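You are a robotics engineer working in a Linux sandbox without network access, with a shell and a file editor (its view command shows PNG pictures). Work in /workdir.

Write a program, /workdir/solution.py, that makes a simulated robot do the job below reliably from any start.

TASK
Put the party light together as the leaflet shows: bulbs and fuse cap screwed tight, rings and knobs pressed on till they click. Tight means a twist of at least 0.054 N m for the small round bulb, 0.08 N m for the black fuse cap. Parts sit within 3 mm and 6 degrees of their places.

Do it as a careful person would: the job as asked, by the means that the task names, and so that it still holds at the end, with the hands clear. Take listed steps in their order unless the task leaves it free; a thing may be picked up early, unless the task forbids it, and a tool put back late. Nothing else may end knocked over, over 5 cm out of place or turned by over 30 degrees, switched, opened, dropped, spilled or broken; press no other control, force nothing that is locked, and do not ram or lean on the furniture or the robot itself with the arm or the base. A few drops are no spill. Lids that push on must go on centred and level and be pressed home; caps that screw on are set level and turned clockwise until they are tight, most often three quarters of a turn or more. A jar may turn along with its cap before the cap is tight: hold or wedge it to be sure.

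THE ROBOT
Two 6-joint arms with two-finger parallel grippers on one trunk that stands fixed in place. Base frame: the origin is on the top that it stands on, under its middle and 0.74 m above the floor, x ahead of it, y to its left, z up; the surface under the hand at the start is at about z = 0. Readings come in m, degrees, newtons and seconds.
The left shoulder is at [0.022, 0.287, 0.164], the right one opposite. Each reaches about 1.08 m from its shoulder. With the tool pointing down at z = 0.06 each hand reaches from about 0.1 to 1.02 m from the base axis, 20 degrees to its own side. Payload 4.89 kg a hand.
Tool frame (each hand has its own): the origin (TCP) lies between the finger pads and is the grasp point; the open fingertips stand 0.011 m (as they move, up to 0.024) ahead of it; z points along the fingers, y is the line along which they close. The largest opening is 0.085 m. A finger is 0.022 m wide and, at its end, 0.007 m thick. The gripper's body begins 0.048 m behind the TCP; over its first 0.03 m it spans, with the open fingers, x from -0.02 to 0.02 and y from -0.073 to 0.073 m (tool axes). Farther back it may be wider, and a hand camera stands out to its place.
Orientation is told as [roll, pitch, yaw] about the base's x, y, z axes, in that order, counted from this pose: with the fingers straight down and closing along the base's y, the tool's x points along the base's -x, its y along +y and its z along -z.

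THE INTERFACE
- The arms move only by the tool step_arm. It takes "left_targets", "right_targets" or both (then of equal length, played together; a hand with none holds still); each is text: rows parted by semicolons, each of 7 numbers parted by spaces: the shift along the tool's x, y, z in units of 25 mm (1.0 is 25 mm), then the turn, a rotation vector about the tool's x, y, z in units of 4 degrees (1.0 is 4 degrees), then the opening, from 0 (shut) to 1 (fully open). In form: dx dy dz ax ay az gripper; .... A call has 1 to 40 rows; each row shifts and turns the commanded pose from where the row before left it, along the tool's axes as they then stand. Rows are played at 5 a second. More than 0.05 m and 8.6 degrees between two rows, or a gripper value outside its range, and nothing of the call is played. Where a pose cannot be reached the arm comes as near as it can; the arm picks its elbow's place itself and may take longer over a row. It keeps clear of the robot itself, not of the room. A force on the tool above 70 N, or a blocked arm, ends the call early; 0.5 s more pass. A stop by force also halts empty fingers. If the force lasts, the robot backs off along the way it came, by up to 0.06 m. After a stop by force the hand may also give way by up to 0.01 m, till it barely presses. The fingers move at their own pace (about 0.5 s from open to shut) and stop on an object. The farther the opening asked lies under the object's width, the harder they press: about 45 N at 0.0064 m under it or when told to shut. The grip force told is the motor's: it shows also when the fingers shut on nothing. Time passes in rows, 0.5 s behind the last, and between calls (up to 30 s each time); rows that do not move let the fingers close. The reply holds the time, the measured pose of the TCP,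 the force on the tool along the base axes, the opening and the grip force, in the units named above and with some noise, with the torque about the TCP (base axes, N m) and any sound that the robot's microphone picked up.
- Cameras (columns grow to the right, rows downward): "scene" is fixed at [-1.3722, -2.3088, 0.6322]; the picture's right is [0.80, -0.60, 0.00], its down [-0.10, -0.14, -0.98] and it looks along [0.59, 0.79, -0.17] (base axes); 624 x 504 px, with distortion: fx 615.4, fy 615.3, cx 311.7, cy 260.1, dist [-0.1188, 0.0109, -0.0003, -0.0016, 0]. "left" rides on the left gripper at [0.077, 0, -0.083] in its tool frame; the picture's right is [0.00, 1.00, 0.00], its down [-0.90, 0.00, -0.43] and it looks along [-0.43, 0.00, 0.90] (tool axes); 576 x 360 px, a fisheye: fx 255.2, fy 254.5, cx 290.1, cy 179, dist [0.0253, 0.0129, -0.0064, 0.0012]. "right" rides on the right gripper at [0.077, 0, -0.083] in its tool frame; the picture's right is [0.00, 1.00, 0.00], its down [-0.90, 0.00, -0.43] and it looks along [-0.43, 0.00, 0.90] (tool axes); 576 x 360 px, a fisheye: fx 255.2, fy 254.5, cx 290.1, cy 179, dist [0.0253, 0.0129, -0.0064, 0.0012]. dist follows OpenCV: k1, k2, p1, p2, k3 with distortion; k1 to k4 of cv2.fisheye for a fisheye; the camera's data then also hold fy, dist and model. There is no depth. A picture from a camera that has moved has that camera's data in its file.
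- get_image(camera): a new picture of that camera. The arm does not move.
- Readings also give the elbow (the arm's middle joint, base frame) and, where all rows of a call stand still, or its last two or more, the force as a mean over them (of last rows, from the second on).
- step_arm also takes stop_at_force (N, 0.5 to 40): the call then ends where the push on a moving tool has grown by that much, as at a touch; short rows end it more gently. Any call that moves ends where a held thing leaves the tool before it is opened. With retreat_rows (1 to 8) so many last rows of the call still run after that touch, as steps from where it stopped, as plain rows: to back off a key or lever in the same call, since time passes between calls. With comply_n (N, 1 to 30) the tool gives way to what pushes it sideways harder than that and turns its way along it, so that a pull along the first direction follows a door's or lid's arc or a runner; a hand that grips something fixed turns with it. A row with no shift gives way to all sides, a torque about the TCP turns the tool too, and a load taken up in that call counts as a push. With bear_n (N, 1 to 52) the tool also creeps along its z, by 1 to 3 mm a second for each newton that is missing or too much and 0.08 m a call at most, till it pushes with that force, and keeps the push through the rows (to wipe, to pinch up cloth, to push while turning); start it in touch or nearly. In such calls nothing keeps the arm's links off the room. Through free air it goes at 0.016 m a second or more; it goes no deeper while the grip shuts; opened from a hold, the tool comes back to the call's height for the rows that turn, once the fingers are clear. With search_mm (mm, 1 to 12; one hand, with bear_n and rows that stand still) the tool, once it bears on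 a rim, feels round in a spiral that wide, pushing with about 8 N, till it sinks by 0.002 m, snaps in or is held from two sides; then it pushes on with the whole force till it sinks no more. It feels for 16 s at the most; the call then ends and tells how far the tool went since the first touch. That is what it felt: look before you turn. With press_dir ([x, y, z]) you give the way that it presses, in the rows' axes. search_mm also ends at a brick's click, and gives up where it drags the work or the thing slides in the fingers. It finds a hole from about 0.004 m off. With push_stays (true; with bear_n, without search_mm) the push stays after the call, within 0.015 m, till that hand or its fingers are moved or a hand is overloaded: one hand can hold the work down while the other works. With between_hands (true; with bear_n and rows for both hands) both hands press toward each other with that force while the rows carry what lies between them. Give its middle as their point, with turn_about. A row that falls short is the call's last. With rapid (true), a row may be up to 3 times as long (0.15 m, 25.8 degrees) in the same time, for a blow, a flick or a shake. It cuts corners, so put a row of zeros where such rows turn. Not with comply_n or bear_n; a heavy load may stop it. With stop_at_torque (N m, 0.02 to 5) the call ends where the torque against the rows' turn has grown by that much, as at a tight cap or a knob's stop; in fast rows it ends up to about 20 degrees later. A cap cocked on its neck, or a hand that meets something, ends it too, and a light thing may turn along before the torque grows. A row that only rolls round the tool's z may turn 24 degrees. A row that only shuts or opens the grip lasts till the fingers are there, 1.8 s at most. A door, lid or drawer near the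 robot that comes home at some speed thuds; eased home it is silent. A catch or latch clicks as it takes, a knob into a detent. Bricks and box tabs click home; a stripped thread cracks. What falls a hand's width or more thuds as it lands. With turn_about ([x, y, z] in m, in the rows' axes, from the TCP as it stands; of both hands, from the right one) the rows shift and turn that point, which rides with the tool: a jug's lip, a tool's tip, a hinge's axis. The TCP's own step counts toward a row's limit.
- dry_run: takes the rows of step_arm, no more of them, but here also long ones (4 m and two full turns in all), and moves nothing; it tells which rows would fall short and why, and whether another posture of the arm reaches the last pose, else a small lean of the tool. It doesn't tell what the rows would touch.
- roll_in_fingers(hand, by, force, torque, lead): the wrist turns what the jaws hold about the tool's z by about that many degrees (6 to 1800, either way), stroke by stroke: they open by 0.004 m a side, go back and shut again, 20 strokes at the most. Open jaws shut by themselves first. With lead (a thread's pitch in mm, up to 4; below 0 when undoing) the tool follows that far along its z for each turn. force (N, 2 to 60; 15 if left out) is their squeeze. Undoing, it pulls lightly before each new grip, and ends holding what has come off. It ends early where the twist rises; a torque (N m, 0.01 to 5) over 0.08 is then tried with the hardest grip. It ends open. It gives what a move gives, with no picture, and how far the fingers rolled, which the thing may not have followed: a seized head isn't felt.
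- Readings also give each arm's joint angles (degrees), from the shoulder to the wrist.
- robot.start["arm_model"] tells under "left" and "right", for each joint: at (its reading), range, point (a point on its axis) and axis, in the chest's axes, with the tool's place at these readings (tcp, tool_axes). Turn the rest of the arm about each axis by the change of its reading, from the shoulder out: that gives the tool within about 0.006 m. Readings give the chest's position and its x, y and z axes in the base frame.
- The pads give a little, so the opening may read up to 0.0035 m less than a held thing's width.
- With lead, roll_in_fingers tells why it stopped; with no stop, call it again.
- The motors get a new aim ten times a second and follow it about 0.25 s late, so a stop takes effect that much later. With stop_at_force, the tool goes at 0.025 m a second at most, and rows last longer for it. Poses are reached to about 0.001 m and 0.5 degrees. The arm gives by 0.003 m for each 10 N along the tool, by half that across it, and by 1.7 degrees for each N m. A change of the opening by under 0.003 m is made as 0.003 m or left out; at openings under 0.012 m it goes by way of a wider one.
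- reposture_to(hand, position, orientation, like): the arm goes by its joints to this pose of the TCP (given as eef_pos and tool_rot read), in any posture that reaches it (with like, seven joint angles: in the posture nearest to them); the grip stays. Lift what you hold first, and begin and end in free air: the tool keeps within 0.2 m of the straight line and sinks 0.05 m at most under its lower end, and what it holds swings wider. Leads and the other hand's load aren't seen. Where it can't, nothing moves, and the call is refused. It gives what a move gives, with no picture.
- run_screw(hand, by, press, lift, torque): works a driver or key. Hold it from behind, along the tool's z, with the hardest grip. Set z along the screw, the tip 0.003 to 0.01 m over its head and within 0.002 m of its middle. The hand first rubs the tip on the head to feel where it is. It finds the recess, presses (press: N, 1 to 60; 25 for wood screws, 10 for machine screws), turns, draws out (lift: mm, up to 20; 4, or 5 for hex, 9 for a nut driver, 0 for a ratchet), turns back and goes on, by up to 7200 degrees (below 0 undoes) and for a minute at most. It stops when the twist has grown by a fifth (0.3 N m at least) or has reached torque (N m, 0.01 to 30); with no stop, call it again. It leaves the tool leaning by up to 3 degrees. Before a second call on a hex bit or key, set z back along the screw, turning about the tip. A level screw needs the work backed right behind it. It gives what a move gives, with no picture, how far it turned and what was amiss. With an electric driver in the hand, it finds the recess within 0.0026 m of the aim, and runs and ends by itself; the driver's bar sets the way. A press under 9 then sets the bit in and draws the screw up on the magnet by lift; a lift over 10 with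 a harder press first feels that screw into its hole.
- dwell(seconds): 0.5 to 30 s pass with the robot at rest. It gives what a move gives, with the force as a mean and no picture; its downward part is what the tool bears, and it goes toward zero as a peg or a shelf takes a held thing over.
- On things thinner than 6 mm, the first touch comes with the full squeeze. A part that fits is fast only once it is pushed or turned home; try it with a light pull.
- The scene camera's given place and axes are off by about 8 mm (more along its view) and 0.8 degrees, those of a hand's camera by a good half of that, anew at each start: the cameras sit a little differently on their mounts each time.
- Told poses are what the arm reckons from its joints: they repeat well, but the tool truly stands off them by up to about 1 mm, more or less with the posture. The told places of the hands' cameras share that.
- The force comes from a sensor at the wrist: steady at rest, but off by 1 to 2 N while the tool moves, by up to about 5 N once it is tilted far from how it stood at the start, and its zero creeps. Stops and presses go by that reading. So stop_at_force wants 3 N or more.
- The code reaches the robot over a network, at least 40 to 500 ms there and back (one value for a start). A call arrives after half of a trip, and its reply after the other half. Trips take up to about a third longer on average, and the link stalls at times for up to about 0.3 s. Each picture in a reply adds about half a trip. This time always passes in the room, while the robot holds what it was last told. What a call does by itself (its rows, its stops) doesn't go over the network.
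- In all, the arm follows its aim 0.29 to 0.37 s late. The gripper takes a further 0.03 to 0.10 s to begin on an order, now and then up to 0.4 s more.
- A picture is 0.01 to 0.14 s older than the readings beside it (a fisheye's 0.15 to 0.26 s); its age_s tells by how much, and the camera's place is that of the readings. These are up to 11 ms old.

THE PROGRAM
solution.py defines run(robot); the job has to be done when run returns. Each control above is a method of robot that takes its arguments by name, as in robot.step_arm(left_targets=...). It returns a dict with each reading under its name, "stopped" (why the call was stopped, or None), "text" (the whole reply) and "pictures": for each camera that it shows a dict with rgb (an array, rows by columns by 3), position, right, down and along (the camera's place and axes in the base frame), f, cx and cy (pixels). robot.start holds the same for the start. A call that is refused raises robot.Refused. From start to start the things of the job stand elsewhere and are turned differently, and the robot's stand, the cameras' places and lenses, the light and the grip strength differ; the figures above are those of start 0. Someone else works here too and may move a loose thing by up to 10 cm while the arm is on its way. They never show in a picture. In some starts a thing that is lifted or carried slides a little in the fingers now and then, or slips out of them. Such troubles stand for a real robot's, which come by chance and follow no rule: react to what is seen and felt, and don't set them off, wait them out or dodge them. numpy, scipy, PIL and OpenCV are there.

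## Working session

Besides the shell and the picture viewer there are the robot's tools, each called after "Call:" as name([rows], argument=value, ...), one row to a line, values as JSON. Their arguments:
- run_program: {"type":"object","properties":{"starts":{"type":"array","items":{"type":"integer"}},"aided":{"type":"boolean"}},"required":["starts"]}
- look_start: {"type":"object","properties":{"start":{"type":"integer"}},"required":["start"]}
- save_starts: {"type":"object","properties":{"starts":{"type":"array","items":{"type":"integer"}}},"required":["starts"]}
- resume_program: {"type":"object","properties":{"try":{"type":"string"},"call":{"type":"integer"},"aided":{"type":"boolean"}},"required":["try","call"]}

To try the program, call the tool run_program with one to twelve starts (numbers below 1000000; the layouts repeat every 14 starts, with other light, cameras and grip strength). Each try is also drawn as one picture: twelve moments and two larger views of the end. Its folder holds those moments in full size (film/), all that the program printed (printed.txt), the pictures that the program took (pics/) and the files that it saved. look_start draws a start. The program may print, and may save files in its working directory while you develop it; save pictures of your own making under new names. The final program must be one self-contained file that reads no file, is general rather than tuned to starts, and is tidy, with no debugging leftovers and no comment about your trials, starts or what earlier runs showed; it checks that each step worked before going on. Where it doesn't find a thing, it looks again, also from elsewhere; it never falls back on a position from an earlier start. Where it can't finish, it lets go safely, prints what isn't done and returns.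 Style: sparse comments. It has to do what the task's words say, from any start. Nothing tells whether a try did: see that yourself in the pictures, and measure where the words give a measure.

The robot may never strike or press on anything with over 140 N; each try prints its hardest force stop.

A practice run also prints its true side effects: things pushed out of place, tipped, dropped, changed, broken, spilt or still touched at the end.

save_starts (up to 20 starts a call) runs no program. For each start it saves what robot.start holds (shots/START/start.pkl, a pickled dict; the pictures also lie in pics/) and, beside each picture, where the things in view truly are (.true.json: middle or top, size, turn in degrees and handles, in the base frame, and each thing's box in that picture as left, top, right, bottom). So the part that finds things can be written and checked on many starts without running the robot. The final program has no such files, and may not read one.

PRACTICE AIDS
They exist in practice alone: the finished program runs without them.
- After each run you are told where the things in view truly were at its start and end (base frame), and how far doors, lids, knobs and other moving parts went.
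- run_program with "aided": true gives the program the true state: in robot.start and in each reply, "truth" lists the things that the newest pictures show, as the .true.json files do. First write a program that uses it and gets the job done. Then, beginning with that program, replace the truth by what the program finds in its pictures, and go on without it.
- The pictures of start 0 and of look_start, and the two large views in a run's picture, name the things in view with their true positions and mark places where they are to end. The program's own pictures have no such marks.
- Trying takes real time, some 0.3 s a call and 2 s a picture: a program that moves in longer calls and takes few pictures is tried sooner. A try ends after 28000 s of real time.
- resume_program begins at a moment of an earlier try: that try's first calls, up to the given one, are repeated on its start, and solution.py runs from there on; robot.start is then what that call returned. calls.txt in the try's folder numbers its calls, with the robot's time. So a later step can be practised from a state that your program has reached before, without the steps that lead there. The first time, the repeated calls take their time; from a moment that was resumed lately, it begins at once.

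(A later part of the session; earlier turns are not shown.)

```bash
cd /workdir; cat src/job.py
```

```text
@dataclass(frozen=True)
class Fit:
    """How a kind of part goes into its place; heights are those of its shape's origin above the panel."""

    foot: float  # fingertips above its underside
    entry: float  # where it begins to go on
    rest: float  # where it is let go
    play: float  # how much higher it may come to rest
    shows: float  # the share of its outline that a picture bears out once it is there
    squeeze: float = 0.005  # how far under its width the jaws are told to go


FITS = {
    "reflector": Fit(0.003, 0.02, 0.006, 0.0032, 0.45),
    "bulb": Fit(0.0, 0.05, 0.0435, 0.0017, 0.45),
    "dome": Fit(0.013, 0.048, 0.006, 0.005, 0.5),
    "ring": Fit(0.003, 0.05, 0.0013, 0.004, 0.36, 0.008),
    "fuse": Fit(0.023, 0.022, 0.0, 0.008, 0.4),
    "cap": Fit(0.008, 0.023, 0.0174, 0.0025, 0.28),
    "knob": Fit(0.005, 0.014, 0.0032, 0.004, 0.45),
}
SPARE, RELEASE = 0.017, 0.012
HALF_FINGER, STEEPEST, CLEAR_Z = 0.011, 46, 0.125
THREAD = 720  # degrees that a bulb or the cap goes at least before it is home
# Hand poses for the overview: x, y to the hand's own side, yaw of the left hand.
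SURVEY = ((0.5, 0.16, 0), (0.5, 0.5, 0), (0.52, 0.46, -150), (0.52, 0.17, -170), (0.32, 0.15, -170), (0.2, 0.16, -175),
          (0.3, 0.15, -90), (0.36, 0.42, -135), (0.3, 0.66, -100), (0.34, 0.6, 0), (0.26, 0.17, 0))
STEPS = ([(kind, spot, colour) for kind in ("reflector", "bulb", "dome", "ring") for colour, spot in LAMPS.items()]
         + [("fuse", HOLDER, None), ("cap", HOLDER, None)] + [("knob", spot, None) for spot in SHAFTS])


def grasp_pose(part, yaw, pitch):
    """The pose in which the jaws take the part; the yaw counts from its axis if it lies."""
    shape, foot = part.shape, FITS[part.kind].foot
    R = tool_axes(yaw + part.lies * azimuth(part.axis), pitch)
    tilt, sin, cos = np.clip(pitch / 25, -1, 1), abs(np.sin(np.radians(pitch))), np.cos(np.radians(pitch))
    if part.kind == "bulb":
        return part.p - R @ [-0.004 * tilt, 0, 0.018], R
    tips = R[:, 2] * tip_reach(shape.width)
    if part.lies:
        toward_hand = -np.sign(part.axis @ R[:, 2]) if pitch else 1.0
        along = min(foot, 0.01) + HALF_FINGER * cos - 0.5 * shape.top
        depth = min(0.8 * shape.radius, 0.015) - HALF_FINGER * sin
        return part.middle + toward_hand * along * part.axis - depth * UP - tips, R
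    aside = 0.006 * abs(tilt)
    if part.is_upset:
        aside = min(aside, max((shape.radius - 0.002) / cos - HALF_FINGER, 0.0))
    return part.middle + (foot + (HALF_FINGER - aside) * sin - 0.5 * shape.top) * UP + np.sign(pitch) * aside * R[:, 0] - tips, R


def grasps(part):
    """The ways to take a part: yaw, pitch and cost. The dear ones only serve to move it to a better spot."""
    if part.lies:
        yaws, pitches = ((0, -15, 15, -30, 30, -45, 45), (40, 33, 25, 12, 0, -15, -25)) if part.kind == "bulb" else \
            ((0,), (58, 52, 47, 30, 15, 0, -15, -30))
        for yaw, back, pitch in product(yaws, (0, 180), pitches):
            slant = lean(part.seen_from(grasp_pose(part, yaw + back, pitch)))
            good = slant < STEEPEST + 2 and abs(yaw) <= 15
            yield yaw + back, pitch, abs(yaw) + (slant - 35 if good else 100 + abs(pitch))
    elif part.is_upset:
        yield from ((yaw, pitch, 100 * (pitch == 0)) for yaw in YAWS for pitch in (-30, 60, 0))
    else:
        for yaw, pitch in product(YAWS, (64, 56, 48, 40, 33, 25, 12, 0, -15, -25, -35)):
            yield yaw, pitch, abs(pitch) + 5 * (pitch < 0) + 130 * (not -30 < pitch < STEEPEST)


def lowest_tip(pose, width):
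    corners = [[x, y, tip_reach(width)] for x in (-HALF_FINGER, HALF_FINGER) for y in (-width / 2 - 0.007, width / 2 + 0.007)]
    return pose[0][2] + (corners @ pose[1][2]).min()


def lean(held):
    return np.degrees(np.arccos(np.clip(-held.axis[2], -1, 1)))


def setting_pose(held, p, yaw, axis=UP):
    """The pose that puts the held part's origin at p, with its axis as given when yaw is zero."""
    now = TOOL_DOWN @ held.axis
    R = turn(UP, yaw) @ turn(unit(np.cross(now, axis)), np.degrees(np.arccos(np.clip(now @ axis, -1, 1)))) @ TOOL_DOWN
    return p - R @ held.p, R


def ways_to_rest(held):
    """The held part as it can be put on the table at the origin, best way first."""
    ahead = azimuth(TOOL_DOWN @ held.axis)
    ways = [resting(held.kind, (0, 0), tilt, ahead + back, held.colour)
            for tilt in held.shape.tilts for back in ((0, 180) if tilt % 180 else (0,))]
    poses = [setting_pose(held, part.p, 0, part.axis) for part in ways]
    fine = [part for part, pose in zip(ways, poses) if pose[1][2, 2] < -0.4 and lowest_tip(pose, held.shape.width) > 0]
    hanging = held.carried((np.zeros(3), TOOL_DOWN))
    return fine or [replace(hanging, p=hanging.p - point(hanging.middle, min(ball[2] - ball[3] for ball in hanging.balls())))]


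class Job:
    def __init__(self, robot):
        self.rig = Rig(robot)
        self.arms = self.rig.arms
        self.world = World(self.arms)
        self.planner = Planner(self.world, self.arms)
        self.refusals = Counter()  # how often, in this step, an arm didn't get to a spot or didn't grasp at a pitch
        self.wary = set()  # kinds of which a part may have fallen over
        self.turned = 0  # degrees that the part in work has been screwed in

    # Looking

    def survey(self):
        """Looks over the whole table with both hands and maps it."""
        views = {arm: [] for arm in self.arms}
        self.rig.move_both([at_least(arm.aim, 0.32) for arm in self.arms])
        for x, y, yaw in SURVEY:
            self.rig.move_both([(np.array([x, side * y, 0.3]), tool_axes(side * yaw)) for side in (1, -1)])
            for arm in self.arms:
                arm.parked = False
                views[arm].append(arm.look())
        results = {arm: calibrate(views[arm], arm.mount) for arm in self.arms}
        if not any(results.values()):
            raise Stuck("the case isn't in sight")
        for arm, result in results.items():
            note(f"calibration {arm.hand} {result and np.round(np.hstack(result) * 1000, 1)}")  #D
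            if result and self.world.overview is None:
                arm.mount = result[0]
            for view in views[arm]:
                view.remount(arm.mount)
        self.world.case = max(filter(None, results.values()), key=lambda result: result[2])[1]
        self.world.map_table([view for arm in self.arms for view in views[arm]])
        note(" ".join(f"{p.name}({p.p[0]:.2f},{p.p[1]:.2f}){p.score:.2f}" for p in self.world.parts), f"doubts {len(self.world.doubts)} news {np.round(self.world.news, 2).tolist()}")  #D
        return views

    def survey_again(self):
        self.planner.retire()
        for arm in self.arms:
            arm.opening = 0.085
            if not arm.parked:
                raise Stuck(f"the {arm.hand} arm doesn't get clear of the table")
        self.survey()

    def calibrate_closely(self, arm, views):
        """Measures the camera's mount again, now with close views of the panel from several sides."""
        for x, yaw, pitch in ((-0.08, 90, 0), (0.0, 30, 0), (0.08, 90, 20), (0.05, 160, 0), (-0.03, -90, 0)):
            p = on_case(self.world.case, x, 0.0, 0.1)
            options = [Option(arm, [(p, tool_axes(np.degrees(self.world.case[3]) + yaw + off, pitch))], abs(off)) for off in (0, -30, 30)]
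            if self.planner.arrive(options, 0.085):
                views = views + [arm.look()]
        result = calibrate(views, arm.mount)
        note(f"calibration {arm.hand} {len(views)} {result and np.round(np.hstack(result) * 1000, 1)}")  #D
        if result:
            arm.mount, self.world.case = result[:2]

    def looks_at(self, xy):
        """Close views of a place on the table, each from another side."""
        yaws = []
        while True:
            options = []
            for arm, yaw, pitch in product(self.arms, YAWS[::2], (-15, 0, 25)):
                R = tool_axes(yaw, pitch)
                alike = sum(25 * (1 + np.cos(np.radians(yaw - other))) ** 2 for other in yaws)
                options.append(Option(arm, [(point(xy, 0.0) - CLEAR_Z * R[:, 2], R)], alike + pitch / 2 + self.distance(arm, xy), (yaw,)))
            option = self.planner.arrive(options, 0.085)
            if option is None:
                return
            yaws.append(option.tag[0])
            yield option.arm.look()

    def inspect(self, xy, kind, colour):
        """Looks closely at a place; gives the part of this kind there if it was told apart in all its ways of resting."""
        world, looks = self.world, self.looks_at(xy)
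        views = list(islice(looks, 1))
        if views:
            world.update(views, xy - 0.1, xy + 0.1)
        if not views or kind not in self.wary or recognise(kind, colour, xy, views).score < 0.15:
            return None
        part = recognise(kind, colour, xy, views + list(islice(looks, 2)))
        note(f"   recognised {part.name} {np.round(part.middle, 3)} {np.round(part.axis, 2)} {part.score:.2f}")  #D
        rivals = [other.score for other in world.parts if other.overlaps(part) and other.name != part.name]
        if part.score < max(rivals + [LIKELY]) or world.is_taken(part.middle):
            return None
        world.add(part)
        return part

    def locate(self, kind, colour):
        """The surest part of this kind; searches the table if none is known."""
        world = self.world
        for again in (False, True):
            if again:
                self.wary.add(kind)
                self.survey_again()
                world.doubts = world.news + world.doubts
            while world.doubts and not world.matches(kind, colour, SURE):
                note(f"   search {kind} at {world.doubts[0]}")  #D
                part = self.inspect(world.doubts.pop(0), kind, colour)
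                if part is not None and part.score > SURE:
                    return part
            for part in sorted(world.matches(kind, colour), key=lambda part: -part.score):
                if kind in self.wary and not part.in_block:
                    part = self.inspect(part.middle[:2], kind, colour)
                if part is not None:
                    return part
        raise Stuck(f"no {kind} is to be found")

    def look_for(self, kind, colour, near):
        """Finds a part that was lost near this place, by what has changed on the table."""
        self.wary.add(kind)
        self.survey_again()
        for xy in sorted(self.world.news, key=lambda xy: np.linalg.norm(xy - near[:2]))[:5]:
            part = self.inspect(xy, kind, colour)
            if part is not None:
                return part
        return None

    def glance(self, part, view):
        """The part as this picture shows it, or None if it isn't there."""
        world = self.world
        if part.in_block:
            if not world.sight_block([view]):
                part.score = 0.0
        elif part.is_upset:
            seen = appraise(part, [view])
            world.parts.remove(part)
            world.parts.append(seen if seen.score > LIKELY else replace(part, score=0.0))
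        else:
            world.update([view], part.p[:2] - 0.13, part.p[:2] + 0.13)
        same = [other for other in world.matches(part.kind, part.colour) if np.linalg.norm(other.p - part.p) < 0.015]
        note(f"   glance {[(np.round((o.p - part.p)[:2] * 1000, 1), round(o.score, 2)) for o in same]}")  #D
        return same[0] if same else None

    def confirm(self, part, views):
        """The part fitted to two close pictures, or None if the later one doesn't show it."""
        if part.in_block:
            return self.glance(part, views[-1])
        seen = appraise(part, views, 0.003)
        note(f"   confirm {np.round((seen.p - part.p)[:2] * 1000, 1)} {angle_between(seen.R, part.R):.1f} {seen.score:.2f} {seen.fitted(views[1:]).score:.2f}")  #D
        if seen.score < 0.15 or seen.fitted(views[-1:]).score < 0.2:
            return None
        self.world.parts[self.world.parts.index(part)] = seen
        return seen

    # Taking and setting down

    @staticmethod
    def distance(arm, p):
        return 25 * np.linalg.norm(p[:2] - arm.chain.base[:2])

    def setting_options(self, arm, held, spot):
        fit, case = FITS[held.kind], self.world.case
        for yaw in YAWS:
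            poses = [setting_pose(held, on_case(case, *spot, z), yaw) for z in (max(fit.entry + 0.04, 0.08), fit.entry + 0.008, fit.rest)]
            facing = heading(yaw) @ unit(on_case(case, 0.5 * spot[0], BAR_Y) - on_case(case, *spot))
            if arm.spare(poses[-1]) > 4:
                yield Option(arm, poses, 8 * facing * np.sign(spot[1]), (yaw,))

    def handicap(self, arm, held, spot):
        """The cost of leaving it to this arm to set a part in that is held like this."""
        solids = self.world.solids(spot)
        able = any(self.planner.rate([option], held.shape.width + RELEASE, solids) for option in self.setting_options(arm, held, spot))
        return 150 * (not able) + 60 * self.refusals[arm, spot]

    @staticmethod
    def usual_hold(part):
        part = resting(part.kind, (0, 0), 77 if part.kind == "bulb" else 0)
        return part.seen_from(grasp_pose(part, 0, 40 * part.lies))

    def grasp_options(self, part, spot):
        for arm in self.arms:
            handicaps = {None: self.handicap(arm, self.usual_hold(part), spot)}
            for yaw, pitch, cost in grasps(part):
                pose = grasp_pose(part, yaw, pitch)
                way = pitch if cost < 100 and part.axis[2] > -0.7 else None
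                if way not in handicaps:
                    handicaps[way] = self.handicap(arm, part.seen_from(pose), spot)
                cost += min(handicaps[way], handicaps[None] + (50 if part.is_upset else 150))
                cost += self.distance(arm, part.p) + 120 * self.refusals[arm, pitch]
                yield Option(arm, [at_least(pose, CLEAR_Z), self.hover(part, pose), pose], cost, (yaw, pitch))

    @staticmethod
    def hover(part, pose, gap=0.016):
        return lifted(pose, part.height + gap - lowest_tip(pose, part.shape.width))

    def take(self, part, spot):
        """Picks the part up; gives the arm that holds it, or None."""
        world, opening = self.world, part.shape.width + SPARE
        world.make_room(part)
        option = self.planner.arrive(self.grasp_options(part, spot), opening, part)
        if option is None:
            note(f"   no way to {part.name} {part.p}")  #D
            part.score *= 0.6
            return None
        arm = option.arm
        note(f"take {part.name} {np.round(part.p, 3)} {arm.hand} {option.tag}")  #D
        views = [arm.look()]
        part = self.glance(part, views[0])
        if part is None or self.planner.gaps(arm, grasp_pose(part, *option.tag), opening, world.solids(part))[0] < 0.001:
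            return None
        arm.go(self.hover(part, grasp_pose(part, *option.tag)), 0.005, stop_at_force=10)
        seen = self.confirm(part, views + [arm.look()])
        self.confirmed(seen)  #D
        if seen is not None and self.grasp(arm, seen, grasp_pose(seen, *option.tag)):
            world.parts.remove(seen)
            arm.go(lifted(arm.aim, 0.03), 0.008)
        arm.go(at_least(arm.aim, CLEAR_Z), 0.02)
        if arm.held is None:
            seen = self.glance(seen or part, arm.look())
            if seen is not None:
                seen.score *= 0.7
                self.refusals[arm, option.tag[1]] += 1
            return None
        return arm

    def grasp(self, arm, part, pose):
        opening = arm.opening
        arm.go(self.hover(part, pose, 0.008))
        arm.go(pose, 0.003, stop_at_force=6)
        if not arm.at(pose, 0.002):
            return False
        arm.grip(part.shape.width - FITS[part.kind].squeeze)
        held = part.seen_from(arm.pose)
        held.p[1] = 0.0
        arm.held = held
        note(f"   grip {arm.width} {arm.reads('grip_force')}")  #D
        if not arm.holds():
            arm.held = None
            arm.grip(opening)
        elif part.kind == "bulb":
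            arm.held = on_brass(held.carried(arm.pose), [arm.look()]).seen_from(arm.pose)
        self.gripped(arm)  #D
        return arm.held is not None

    @staticmethod
    def let_go(arm):
        arm.grip(arm.held.shape.width + RELEASE)
        arm.held = None
        arm.rise(max(CLEAR_Z - arm.aim[0][2], 0.045))

    def lay_down(self, arm, taker):
        """Puts the held part on a free spot of the table, where the taker can take it anew."""
        held, world = arm.held, self.world
        opening, solids = held.shape.width + SPARE, world.solids()
        options = []
        for (spot, room), yaw, (rank, way) in product(world.free_spots(), YAWS[::2], enumerate(ways_to_rest(held))):
            pose = setting_pose(held, spot + turn(UP, yaw) @ way.p, yaw, way.axis)
            laid = held.carried(pose)
            again = grasp_pose(laid, 0, 40 if held.kind == "bulb" else 52) if laid.lies else grasp_pose(laid, yaw, 0)
            awkward = min(self.planner.gaps(taker, again, opening, solids)[:2]) < 0.005
            cost = 60 * rank + 100 * awkward + 20 * np.linalg.norm((spot - arm.aim[0])[:2]) - 400 * min(room, 0.07)
            options.append(Option(arm, [at_least(pose, CLEAR_Z), pose], cost))
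        option = self.planner.arrive(options, opening)
        if option is None:
            raise Stuck(f"there is no room to put the {held.name} down")
        pose = option.poses[-1]
        note(f"   lay down at {np.round(pose[0], 3)} axis {np.round(held.carried(pose).axis, 2)} tool {np.round(pose[1][:, 2], 2)}")  #D
        arm.go(lifted(pose, 0.02), 0.015)
        arm.go(lifted(pose, -0.001), 0.0015, stop_at_force=3)
        world.add(replace(held.carried(pose), score=1.0))
        if held.kind != "bulb":
            self.wary.add(held.kind)
        self.let_go(arm)

    def come_to(self, spot, options, opening):
        """Arrives over a spot of the panel by one of options(), making sure that the case is where it was thought to be."""
        world = self.world
        for _ in range(3):
            expected = on_case(world.case, *spot)
            option = self.planner.arrive(options(), opening, spot)
            if option is None:
                return None
            if not self.sight(option.arm):
                option.arm.rise(0.12)
                self.sight(option.arm)
            elif np.linalg.norm(on_case(world.case, *spot) - expected) < 0.006:
                return option
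        raise Stuck("the case isn't where it was")

    def sight(self, arm):
        """Checks the case and the held part by a picture; False if the case doesn't show."""
        view = arm.look()
        if arm.held is not None:
            carried = arm.held.carried(arm.pose)
            seen = as_held(carried, arm.pose[1], view)
            if seen is not carried:
                note(f"   SWUNG {angle_between(seen.R, carried.R):.0f} {np.round((seen.middle - carried.middle) * 1000)}")  #D
                arm.held = seen.seen_from(arm.pose)
            view.cover(seen.outline(view.p)[0])
        return self.world.sight_case(view)

    def seat(self, arm, spot):
        """Brings the held part into its place on the panel; False if it doesn't get there."""
        held, world, fit = arm.held, self.world, FITS[arm.held.kind]
        if lean(held) > STEEPEST + 5:
            return False
        option = self.come_to(spot, lambda: self.setting_options(arm, held, spot), held.shape.width + RELEASE)
        self.refusals[arm, spot] += option is None
        if option is None or arm.held is not held:
            return False
        note(f"   seat {option.tag}")  #D

        def pose_at(z):
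            return setting_pose(held, on_case(world.case, *spot, z), *option.tag)

        def above_rest():
            return held.carried(arm.pose).p[2] - PANEL_Z - fit.rest

        arm.go(pose_at(fit.entry + 0.008), 0.012)
        for _ in range(2):
            self.sight(arm)
            self.gripped(arm, "hand")  #D
            if arm.held is not held:
                break
            arm.go(pose_at(fit.entry + 0.003))
            touched = arm.go(pose_at(fit.rest - 0.004), MM, stop_at_force=3)["stopped"]
            note(f"   down {above_rest() * 1000:.1f} {arm.reads('wrist_force')}")  #D
            for _ in range(2):
                if above_rest() > fit.play:
                    arm.play([arm.aim], bear_n=3, search_mm=4, press_dir=list(-arm.aim[1][2]))
                    note(f"   felt {above_rest() * 1000:.1f} {arm.reads('wrist_force')}")  #D
            if touched and above_rest() < fit.play:
                return True
            arm.go(lifted(arm.aim, max(fit.entry + 0.008 - fit.rest - above_rest(), 0.005)), 0.005)
        arm.rise(0.04)
        return False

    def is_in_place(self, arm, kind, spot):
        """Whether the part that the arm has just let go shows in its place, from here or from straight above."""
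        fit = FITS[kind]
        if np.linalg.norm((arm.aim[0] - on_case(self.world.case, *spot))[:2]) > 0.06:
            return False
        for again in (False, True):
            if again:
                arm = self.come_over(spot, fit.rest + SHAPES[kind].top + 0.03, 0.085)[0]
            views = [arm.look()]
            seen = Part(kind, on_case(self.world.case, *spot, fit.rest), np.eye(3)).swept(views, 0.002)[0].fitted(views)
            note(f"   seen {np.round((seen.p - on_case(self.world.case, *spot))[:2] * 1000, 1)} {seen.score:.2f}")  #D
            self.released(arm)  #D
            if seen.score > fit.shows:
                return True
        return False

    # Making fast

    def come_over(self, spot, z, opening, sweep=0):
        """Brings an empty, upright hand over a spot of the panel; gives the arm and the pose at height z."""
        def options():
            for arm, yaw in product(self.arms, YAWS):
                poses = [(on_case(self.world.case, *spot, z), tool_axes(yaw - off)) for off in range(0, sweep + 1, 40)]
                if np.ptp([arm.chain.chart(*pose)[5] for pose in poses]) < sweep + 1:
                    yield Option(arm, [lifted(poses[0], 0.045), *poses], 10 * arm.parked, (yaw,))

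        option = self.come_to(spot, options, opening)
        if option is None:
            raise Stuck("no hand gets there")
        return option.arm, (on_case(self.world.case, *spot, z), tool_axes(*option.tag))

    def screw(self, spot, z, opening, force, torque, lead):
        """Turns till the twist rises; a part that binds before it has run down its thread is backed off and begun anew."""
        arm, pose = self.come_over(spot, z, opening, 160)
        arm.go(lifted(pose, 0.03))
        arm.go(pose, 0.004, stop_at_force=6)

        def roll(by, **limit):
            reply = self.rig.call("roll_in_fingers", hand=arm.hand, by=by, force=force, lead=np.sign(by) * lead, **limit)
            arm.settle()
            arm.opening = opening
            note(f"   rolled {reply.get('fingers rolled')} {reply['stopped']} z {(arm.pose[0][2] - self.world.case[2]) * 1000:.1f}")  #D
            return abs(reply["fingers rolled"]), reply["stopped"] or ""

        for _ in range(5):
            rolled, stop = roll(1440, torque=torque)
            self.turned += rolled
            tight = "torque asked for" in stop
            if tight and self.turned < THREAD:
                roll(-self.turned - 120)
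                self.turned, tight = 0, False
            elif stop:
                break
            arm.grip(opening)
            arm.play(arm.arc(arm.aim, (point(pose[0], arm.aim[0][2]), pose[1])))
        arm.grip(opening)
        arm.rise(0.06)
        self.released(arm, "fast")  #D
        return tight

    def press(self, spot, z, opening, pressing, snaps):
        """Presses till a snap is heard; snaps is how many were heard before this part was set on."""
        arm, pose = self.come_over(spot, z, opening)
        arm.go(lifted(pose, 0.008), 0.005, stop_at_force=6)
        arm.grip(pressing)
        arm.go(lifted(pose, -0.002), 0.002, stop_at_force=4)
        note(f"   touch z {(arm.pose[0][2] - self.world.case[2]) * 1000:.1f}")  #D
        for push in (30, 42, 52):
            arm.play([arm.aim] * 6, bear_n=push)
            note(f"   press {push} {self.rig.snaps > snaps} z {(arm.pose[0][2] - self.world.case[2]) * 1000:.1f}")  #D
            if self.rig.snaps > snaps:
                break
        arm.go(lifted(pose, 0.008), 0.004)
        arm.grip(opening)
        arm.rise(0.05)
        self.released(arm, "fast")  #D
        return self.rig.snaps > snaps

    def make_fast(self, kind, spot, snaps):
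        if kind == "bulb":
            return self.screw(spot, 0.055, 0.04, 15, 0.1, 2.5)
        if kind == "cap":
            return self.screw(spot, 0.0495, 0.04, 20, 0.15, 1.6)
        if kind == "ring":
            return self.press(spot, 0.035, 0.062, 0.05, snaps)
        if kind == "knob":
            return self.press(spot, 0.045, 0.0, 0.0, snaps)
        return True

    # The whole

    def fit_part(self, kind, spot, colour):
        colour, part, stack = colour if kind == "dome" else None, None, self.world.stacks[spot]
        self.refusals.clear()
        for _ in range(16):
            snaps, self.turned = self.rig.snaps, 0
            try:
                arm, part = self.take(part or self.locate(kind, colour), spot), None
                if arm is None:
                    continue
                if not self.seat(arm, spot):
                    usual = self.usual_hold(arm.held)
                    self.lay_down(arm, min((arm, arm.other), key=lambda taker: self.handicap(taker, usual, spot)))
                    continue
            except Slipped as slip:
                arm = slip.args[0]
                note(f"   LOST {arm.width} at {arm.pose[0]}")  #D
            self.let_go(arm)
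            last = arm.aim[0]
            stack.append((SHAPES[kind].radius, FITS[kind].rest + SHAPES[kind].top))
            placed = self.is_in_place(arm, kind, spot)
            if placed and any(self.make_fast(kind, spot, snaps) for _ in range(2)):
                return
            part = self.look_for(kind, colour, last)
            if placed and part is None:
                raise Stuck(f"the {kind} doesn't come fast")
            stack.pop()
        raise Stuck(f"the {kind} doesn't go in")

    def clear_away(self):
        """Puts down what is still held and takes the arms away from the work."""
        for arm in self.arms:
            try:
                if arm.held is not None:
                    self.lay_down(arm, arm)
            except Slipped:
                arm.held = None
            except Stuck as trouble:
                print(f"Still in the {arm.hand} hand: {trouble}.")
        if self.world.room is not None:
            self.planner.retire()


def run(robot):
    job, left = Job(robot), list(STEPS)
    try:
        views = job.survey()
        for arm in job.arms:
            job.calibrate_closely(arm, views[arm])
        while left:
            note(f"== {left[0][0]} {left[0][2]} t={job.rig.reading['time']} call {job.rig.count}")  #D
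            job.fit_part(*left[0])
            left.pop(0)
    except (Stuck, robot.Refused) as trouble:
        print(f"Stopped: {trouble}. Not done:", ", ".join(f"{colour or ''} {kind}".strip() for kind, _, colour in left))
    job.clear_away()
    finish(job, left)  #D
```

```bash
cd /workdir; cat src/arm.py src/plan.py src/world.py
```

```text
def angle_between(A, B):
    return np.degrees(np.linalg.norm(cv2.Rodrigues(A.T @ B)[0]))


def part_way(A, B, share):
    return A @ cv2.Rodrigues(cv2.Rodrigues(A.T @ B)[0] * share)[0]


def straight(start, goal, step=0.03):
    n = int(np.ceil(max(1, np.linalg.norm(goal[0] - start[0]) / step, angle_between(start[1], goal[1]) / 8)))
    return [(start[0] + (goal[0] - start[0]) * t, part_way(start[1], goal[1], t)) for t in np.arange(1, n + 1) / n]


def lifted(pose, rise):
    return pose[0] + rise * UP, pose[1]


def at_least(pose, z):
    return lifted(pose, max(z - pose[0][2], 0.0))


def hand_balls(width):
    """The gripper and its camera as balls (x, y, z, radius) in the tool frame."""
    y, z = width / 2, tip_reach(width)
    finger = [(x, y + 0.004, z - 0.004, 0.0045) for x in (-0.007, 0, 0.007)]
    finger += [(x, y + out, z - back, r) for x in (-0.006, 0.006) for out, back, r in
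               ((0.005, 0.013, 0.006), (0.006, 0.024, 0.007), (0.008, 0.036, 0.01))]
    finger += [(0, y + 0.015, z - 0.053, 0.019), (0, y / 2 + 0.024, z / 2 - 0.072, 0.025)]
    body = [(0, 0, -0.1, 0.044), (0, 0, -0.135, 0.044), (*CAMERA, 0.026), (0.05, 0, -0.115, 0.026)]
    return np.array(finger + [(a, -b, c, r) for a, b, c, r in finger] + body)


def beads(capsules):
    return np.vstack([np.linspace([*a, r], [*b, r], 2 + int(np.linalg.norm(b - a) / 0.04)) for a, b, r in zip(*capsules)])


def capsule_gap(balls, capsules):
    a, b, r = capsules
    offset, axis = balls[:, None, :3] - a, b - a
    share = np.clip((offset * axis).sum(-1) / ((axis**2).sum(-1) + 1e-12), 0, 1)
    return (np.linalg.norm(offset - share[..., None] * axis, axis=-1) - r - balls[:, 3:]).min()


class Slipped(Exception):
    """A held part has left the fingers."""


class Arm:
    """One arm; keeps track of the pose that it was last told, since rows count from there."""

    def __init__(self, rig, hand):
        self.rig, self.hand = rig, hand
        self.chain = Chain(hand, rig.robot.start["arm_model"][hand])
        self.aim, self.opening, self.mount = self.pose, 0.085, np.zeros(6)
        self.held = None  # the part between the fingers, in the tool frame
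        self.parked = False

    def reads(self, name):
        return np.array(self.rig.reading[f"{self.hand}_{name}"])

    @property
    def pose(self):
        return self.reads("eef_pos"), Rotation.from_euler("xyz", self.reads("tool_rot"), degrees=True).as_matrix() @ TOOL_DOWN

    @property
    def width(self):
        return float(self.reads("gripper_width"))

    @property
    def other(self):
        return next(arm for arm in self.rig.arms if arm is not self)

    def capsules(self, pose):
        """The whole arm with its hand, roughly."""
        p, R = pose
        hand = (p + np.array([[0, 0, -0.1], CAMERA]) @ R.T, p + np.array([[0, 0, -0.04], CAMERA]) @ R.T, np.array([0.075, 0.03]))
        return joined(self.chain.links(self.chain.chart(p, R))[0], hand)

    def spare(self, pose):
        return self.chain.links(self.chain.chart(*pose))[1]

    def arc(self, start, goal, least=1):
        """Poses that lead from start to goal by turning the joints evenly."""
        a, b = self.chain.chart(*start), self.chain.chart(*goal)
        n = least
        while True:
            poses = [self.chain.pose(c) for c in np.linspace(a, b, n + 1)]
            excess = max(max(np.linalg.norm(u[0] - v[0]) / 0.04, angle_between(u[1], v[1]) / 8.2) for u, v in zip(poses, poses[1:]))
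            if excess <= 1:
                return poses[1:]
            n = int(n * excess) + 1

    def rows(self, poses):
        (p, R), rows = self.aim, []
        for q, Q in poses:
            turned = np.degrees(Rotation.from_matrix(R.T @ Q).as_rotvec())
            rows.append([*(R.T @ (q - p) / 0.025), *(turned / 4), np.clip(self.opening / 0.085, 0, 1)])
            p, R = q, Q
        return {f"{self.hand}_targets": ";".join(" ".join(f"{value:.5f}" for value in row) for row in rows)}

    def settle(self, target=None):
        p, R = self.pose
        if target is None or np.linalg.norm(p - target[0]) > 0.0012 or angle_between(R, target[1]) > 0.45:
            self.aim = p, R
        else:
            self.aim = target[0] + 0.3 * (p - target[0]), part_way(target[1], R, 0.3)

    def at(self, pose, within=0.003):
        return bool(np.linalg.norm(self.pose[0] - pose[0]) < within and angle_between(self.pose[1], pose[1]) < 2)

    def play(self, poses, **options):
        """Plays the poses and rests at the last; gives the reply of the last call."""
        poses = [*poses, *poses[-1:] * 2]
        while True:
            now, poses = poses[:40], poses[40:]
            reply = self.rig.call("step_arm", **self.rows(now), **options)
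            lost = self.held is not None and not self.holds()
            cut = lost or reply["stopped"] is not None or "out of reach" in reply["text"]
            if cut or not poses:
                self.settle(None if cut or "bear_n" in options else now[-1])
                if lost:
                    raise Slipped(self)
                return reply
            self.aim = now[-1]

    def go(self, goal, step=0.03, **options):
        return self.play(straight(self.aim, goal, step), **options)

    def rise(self, height):
        goal = lifted(self.aim, height)
        if self.go(goal, 0.015)["stopped"]:
            self.go(goal, 0.015)

    def grip(self, width):
        self.opening = width
        self.rig.call("step_arm", **self.rows([self.aim]))

    def holds(self):
        return abs(self.width - self.held.shape.width) < 0.003 and self.reads("grip_force") > 5

    def can_follow(self, poses):
        picked = [poses[i] for i in np.unique(np.linspace(0, len(poses) - 1, 40).round().astype(int))]
        verdict = self.rig.robot.dry_run(**self.rows(picked))["text"]
        if "every row is in reach" not in verdict: note("   dry", self.hand, np.round(self.chain.chart(*poses[-1]), 2), np.round(self.other.chain.chart(*self.other.aim), 2), verdict[:330].replace("\n", " | "))  #D
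        return "every row is in reach" in verdict

    def look(self):
        picture = self.rig.call("get_image", camera=self.hand)["pictures"][self.hand]
        own = self.chain.links(self.chain.chart(*self.pose))[0]
        view = View(picture, self.pose[0], self.mount, self.width, joined(MAST, own, self.other.capsules(self.other.pose)))
        self.rig.keep(view, picture, self)  #D
        return view


class Rig:
    def __init__(self, robot):
        self.robot, self.reading, self.snaps = robot, robot.start, 0
        self.arms = [Arm(self, hand) for hand in HANDS]

    def call(self, name, **arguments):
        reply = getattr(self.robot, name)(**arguments)
        if "left_eef_pos" in reply or "right_eef_pos" in reply:
            self.reading = {**self.reading, **reply}
        self.snaps += any(line.startswith("heard") and "snap" in line for line in reply["text"].splitlines())
        self.log(name, arguments, reply)  #D
        return reply

    def move_both(self, goals):
        n = max(len(arm.arc(arm.aim, goal)) for arm, goal in zip(self.arms, goals)) + 1
        paths = [arm.arc(arm.aim, goal, n) + [goal] * 2 for arm, goal in zip(self.arms, goals)]
        for i in range(0, n + 2, 40):
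            left, right = (arm.rows(path[i: i + 40]) for arm, path in zip(self.arms, paths))
            reply = self.call("step_arm", **left, **right)
            for arm, path in zip(self.arms, paths):
                arm.aim = path[i: i + 40][-1]
            if reply["stopped"]:
                break
        for arm, goal in zip(self.arms, goals):
            arm.settle(goal)


TRAVEL_HEIGHTS = (0.12, 0.16, 0.2, 0.26, 0.33)
PARKING = [np.array([swing, reach, 0.3, 0.0, 90.0, 0.0]) for swing, reach in ((-55, 0.33), (-90, 0.3), (-130, 0.38), (-160, 0.48))]
WALL_X, BETWEEN_ARMS = 0.705, 0.035
YAWS = range(-180, 180, 15)


class Stuck(Exception):
    """A step that can't be done."""


@dataclass
class Option:
    """A way to do something: the poses that it needs, the first being where the arm arrives."""

    arm: Arm
    poses: list
    cost: float = 0.0
    tag: tuple = ()


class Planner:
    def __init__(self, world, arms):
        self.world, self.arms = world, arms
        self.pillars = {arm: joined(MAST, [part[:2] for part in arm.other.capsules(arm.other.aim)]) for arm in arms}

    def gaps(self, arm, pose, opening, solids, load=None):
        """The room left at this pose to the known things and to everything else, and the arm as balls."""
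        links, spare = arm.chain.links(arm.chain.chart(*pose))
        hand = hand_balls(opening) if load is None else np.vstack([hand_balls(opening), load.balls()])
        hand[:, :3] = pose[0] + hand[:, :3] @ pose[1].T
        wrist, rest = beads([part[7:] for part in links]), beads([part[2:7] for part in links])
        balls = np.vstack([hand, wrist, rest])
        centres, radii = balls[:, :3], balls[:, 3]
        others = [(at_voxels(self.world.room, centres) + np.maximum(centres[:, 2] - ROOM_HIGH[2], 0) - radii).min() + 0.004,
                  (centres[:, 2] - radii)[radii > 0.015].min() - 0.005, WALL_X - (centres[:, 0] + radii).max(),
                  capsule_gap(np.vstack([hand, wrist]), [part[:4] for part in links]) - 0.02, capsule_gap(balls, self.pillars[arm])]
        return (solids.distance(centres) - radii).min(), min(others) if spare > 0 else -1.0, balls

    @staticmethod
    def berth(arm, pose):
        """The arm at this pose as capsules, widened from its shoulder on by the room that the other one leaves it."""
        a, b, r = arm.capsules(pose)
        return a, b, r + BETWEEN_ARMS * (np.arange(len(r)) > 2)

    def routes(self, arm, goal, other):
        """Clear paths for the arm to the goal, past the other arm's berth: the lowest one of each sort."""
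        solids, opening, chain = self.world.solids(), max(arm.width, arm.opening), arm.chain

        def gaps(pose, load=None):
            known, others, balls = self.gaps(arm, pose, opening, solids, load)
            return np.array([known, min(others, capsule_gap(balls, other))])

        least = np.min([gaps(arm.aim), gaps(goal), [0.005, 0.014]], 0) - 0.004
        for rises_first, reach in ((True, None), (True, 0.33), (True, 0.5), (False, 0.33)):
            for z in TRAVEL_HEIGHTS:
                ends = at_least(arm.aim, z * rises_first), at_least(goal, z)
                charts = [chain.chart(*pose) for pose in ends]
                stops = [ends[0], *(chain.pose([c[0], reach, max(c[2], z), 0.0, 90.0, c[5]]) for c in charts if reach), ends[1]]
                level = [pose for a, b in zip(stops, stops[1:]) for pose in arm.arc(a, b)]
                up, down = straight(arm.aim, ends[0]), straight(ends[1], goal)
                if all((gaps(pose, arm.held) > [0.015, least[1]]).all() for pose in level[::-1]) and \
                        all((gaps(pose) > least).all() for pose in up + down):
                    yield up + level + down
                    break

    @staticmethod
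    def follow(arm, paths, then=()):
        """Moves the arm along the first of the paths that it can follow, along with the poses that come then."""
        path = next((path for path in paths if arm.can_follow([*path, *then])), None)
        if path is None:
            return False
        arm.parked = False
        arrived = arm.play(path)["stopped"] is None and arm.at(path[-1])
        return arrived and (len(then) < 2 or arm.can_follow(then))

    def park(self, arm, chart):
        arrived = self.follow(arm, self.routes(arm, arm.chain.pose(chart), self.berth(arm.other, arm.other.aim)))
        arm.parked |= arrived
        return arrived

    def rate(self, options, opening, solids):
        """The options that are clear of the table's things, best first, each with the arm's balls."""
        rated = []
        for option in options:
            gap, balls = 1.0, []
            for pose in reversed(option.poses):
                *here, body = self.gaps(option.arm, pose, opening, solids)
                gap, balls = min(gap, *here), balls + [body]
                if gap < 0.002:
                    break
            else:
                roll = [option.arm.chain.chart(*pose)[5] for pose in (option.arm.aim, option.poses[0])]
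                cramped = 3000 * max(0.015 - gap, 0) + 3 * max(6 - option.arm.spare(option.poses[-1]), 0)
                cost = option.cost + cramped + 0.03 * abs(roll[0] - roll[1]) + 3 * option.arm.parked
                rated.append((cost, option, np.vstack(balls)))
        return [entry[1:] for entry in sorted(rated, key=lambda entry: entry[0])]

    def reach(self, option, balls):
        """Moves the other arm out of the way and this one to the option's first pose."""
        arm, idle = option.arm, option.arm.other
        places = [(None, self.berth(idle, idle.aim))] * idle.parked + [(c, self.berth(idle, idle.chain.pose(c))) for c in PARKING]
        for chart, other in sorted(places, key=lambda place: -min(capsule_gap(balls, place[1]), 0.045)):
            paths, trial = tee(self.routes(arm, option.poses[0], other))
            if capsule_gap(balls, other) > 0.005 and any(trial) and (chart is None or self.park(idle, chart)):
                return self.follow(arm, paths, option.poses)
        return False

    def retire(self):
        """Takes both arms out of the way."""
        for raised, arm in product((False, False, True), self.arms):
            if raised and not arm.parked:
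                arm.go(at_least(arm.aim, 0.3), 0.02, stop_at_force=15)
            if not arm.parked:
                any(self.park(arm, chart) for chart in PARKING)

    def arrive(self, options, opening, without=None):
        """Takes an arm to the best option that works; None if none does."""
        rated = self.rate(options, opening, self.world.solids(without))
        rated = [entry for i, entry in enumerate(rated) if sum(other.arm is entry[0].arm for other, _ in rated[:i]) < 40]
        for afresh in (False, True) if rated else ():
            if afresh:
                self.retire()
            for option, balls in rated:
                if option.arm.held is None:
                    option.arm.opening = opening
                if self.reach(option, balls):
                    return option
        return None


TABLE_LOW, TABLE_HIGH = np.array([-0.06, -0.72]), np.array([0.7, 0.8])
TALL = 0.11
LAMPS = {colour: (x, LAMP_Y) for colour, x in LAMP_X.items()}


class World:
    """What is known of the table: the case and what is on it, the block, the loose parts and all the rest."""

    def __init__(self, arms):
        self.feet = [post(arm.chain.base, 0.076, 0.1) for arm in arms] + [post((0, 0), 0.045, 0.03)]
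        self.case = self.block = self.clutter = self.filled = self.room = self.overview = None
        self.parts, self.doubts, self.news = [], [], []
        self.stacks = {spot: [(0.026, 0.006), (0.008, 0.02)] for spot in LAMPS.values()}
        self.stacks.update({spot: [(0.008, 0.02)] for spot in (*SHAFTS, HOLDER)})

    def fixed(self, sink=0.0):
        rows = [(*self.case[:2], self.case[3], 0.18, 0.075, 0.0, PANEL_Z - sink)]
        return rows + ([] if self.block is None else [(*self.block, 0.12, 0.025, 0.0, BLOCK_TOP)])

    def solids(self, without=None):
        """Everything known on the table, but for one loose part or one spot of the panel."""
        rows = self.fixed(0.006 if without in self.stacks else 0.0)
        for spot, stack in self.stacks.items():
            rows += [post(on_case(self.case, *spot), r, PANEL_Z + top) for r, top in stack if spot != without]
        return Solids(rows + [post(ball, ball[3], part.height) for part in self.parts if part is not without for ball in part.balls()])

    def is_taken(self, points):
        """Whether any of these places belongs to the robot or to a big thing."""
        points = np.atleast_2d(points)[:, :3] * [1, 1, 0]
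        taken = (Solids(self.fixed() + self.feet).distance(points) < 0.004) | (at_voxels(self.clutter, points) > 0.5)
        return taken.any() or (self.room is not None and at_voxels(self.room, points + TALL * UP).min() < 0.005)

    def free_spots(self):
        """Places on the table with room around them, and how much."""
        spots = level_grid((0.15, -0.45), (0.5, 0.6), 0.02, 0.0).reshape(-1, 3)
        room = np.minimum(Solids(list(self.solids().rows) + self.feet).distance(spots), at_voxels(self.room, spots + 0.03 * UP))
        found = []
        for i in np.argsort(-room):
            if room[i] > 0.035 and all(np.linalg.norm(spots[i] - other) > 0.09 for other, _ in found):
                found.append((spots[i], room[i]))
        return found

    def map_table(self, views):
        """Maps the table from the views of a survey, and lists the places that deserve a closer look."""
        first = self.overview is None
        self.place_block(find_block(views, TABLE_LOW, TABLE_HIGH))
        shadows = [(*foot[:5], foot[5] + 0.07, foot[6]) for foot in self.feet] + [(-0.1, 0, 0, 0.15, 0.6, 0, 0.1)]
        if first:
            self.clutter = ndimage.binary_dilation(strangers(views, Solids(self.fixed() + shadows), 0.048)).astype(float)
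        self.update(views, TABLE_LOW, TABLE_HIGH)
        known = [(*row[:5], 0.02, row[6]) for row in self.fixed()]
        known += [post(part.middle, part.shape.radius + 0.005, 0.02) for part in self.parts if part.score > SURE]
        if first:
            self.filled = carve(views, strangers(views, Solids(known + shadows), 0.024))
            self.room = distances(self.filled)
            self.parts = [part for part in self.parts if part.in_block or not self.is_taken(part.middle)]
        else:
            grid = level_grid(TABLE_LOW, TABLE_HIGH, 0.002, 0.006)
            fresh = cv2.GaussianBlur(novelty(views, self.overview, grid).astype(np.float32), (0, 0), 3)
            self.news = [xy for xy in summits(grid, fresh, 0.12, 20) if not self.is_taken(point(xy, 0))]
        self.overview = views
        covered = strangers(views, Solids(known + self.feet), 0.008).astype(np.float32)
        lone = cv2.GaussianBlur(covered, (0, 0), 1.5) - cv2.GaussianBlur(covered, (0, 0), 5)
        self.doubts = []
        for xy in [part.p[:2] for part in self.parts if part.score < SURE] + summits(FLOOR_PLAN, lone * (self.clutter == 0), 0.1, 4):
            on_table = (xy > TABLE_LOW).all() and (xy < TABLE_HIGH).all() and not self.is_taken(point(xy, 0))
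            if on_table and all(np.linalg.norm(xy - other) > 0.06 for other in self.doubts):
                self.doubts.append(xy)

    def place_block(self, block):
        """Takes over a new sighting of the block; the fuse goes with it as long as it hasn't been taken out."""
        if block is None:
            return
        if self.block is None or any(part.in_block for part in self.parts):
            fuse = Part("fuse", point(block, FUSE_FOOT) + 0.1 * heading(np.degrees(block[2])), np.eye(3), score=0.5)
            self.parts = [part for part in self.parts if not part.in_block] + [fuse]
        self.block = block

    def sight_block(self, views):
        """Corrects the block's pose by close pictures; False if they don't show it."""
        block, agreement = fit_outline(views, block_outline, self.block, (5, 3, 2), np.array([0.005, 0.005, 0.03]))
        note(f"   block {np.round((block - self.block) * 1000, 1)} {agreement:.2f}")  #D
        if agreement < 0.33:
            block = find_block(views[-1:], self.block[:2] - 0.26, self.block[:2] + 0.26)
        self.place_block(block)
        return block is not None

    def make_room(self, part):
        """Takes a part that was mapped as something else out of the things to keep clear of."""
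        if at_voxels(self.room, point(part.middle, ROOM_LOW[2])[None])[0] < 0:
            near = np.linalg.norm(VOXELS[..., :2] - part.middle[:2], axis=-1) < part.shape.radius + 0.025
            self.filled[near & (VOXELS[..., 2] < TALL)] = False
            self.room = distances(self.filled)

    def update(self, views, low, high):
        """Brings the loose parts between low and high up to date."""
        def shows(part):
            inside = (part.p[:2] > low).all() and (part.p[:2] < high).all()
            in_view = any(view.sees(part.middle + part.shape.radius * AROUND).mean() > 0.8 for view in views)
            return inside and in_view and part.kind != "fuse" and not part.is_upset

        shown = [part for part in self.parts if shows(part)]
        hidden = [part for part in self.parts if part not in shown]
        fresh = [part for part in guesses(views, low, high) if not self.is_taken(part.balls())]
        found = surest(appraise(part, views) for part in shown + fresh)
        found = [part for part in found if not any(part.overlaps(other) for other in hidden)]
        unclear = [replace(part, score=0.5 * part.score) for part in shown if not any(part.overlaps(other) for other in found)
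                   and bareness(views, point(part.p, 0.0) + 0.7 * part.shape.radius * AROUND[None]).mean() < 0.6]
        self.parts = hidden + found + unclear

    def add(self, part):
        self.parts = [other for other in self.parts if not part.overlaps(other)] + [part]

    def matches(self, kind, colour, least=LIKELY):
        return [part for part in self.parts if (part.kind, part.colour) == (kind, colour) and part.score > least]

    def sight_case(self, view):
        """Corrects the case's pose by one picture; False if the picture doesn't show it."""
        for searched in (False, True):
            start = find_case([view])[0] if searched else self.case
            if start is None:
                break
            masked = copy(view)
            masked.open = view.open.copy()
            for spot, stack in self.stacks.items():
                for r, top in stack:
                    masked.cover(on_case(start, *spot) + np.vstack([r * AROUND, r * AROUND + top * UP]))
            case, agreement = fit_outline([masked], panel_outline, start, (5, 2.5, 1.5), np.array([0.003, 0.003, 0.0002, 0.02]))
            note(f"   case {np.round((case - self.case) * 1000, 1)} {agreement:.2f}")  #D
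            if agreement > 0.45:
                self.case = np.append(point(case, PANEL_Z), case[3])
                return True
        return False
```

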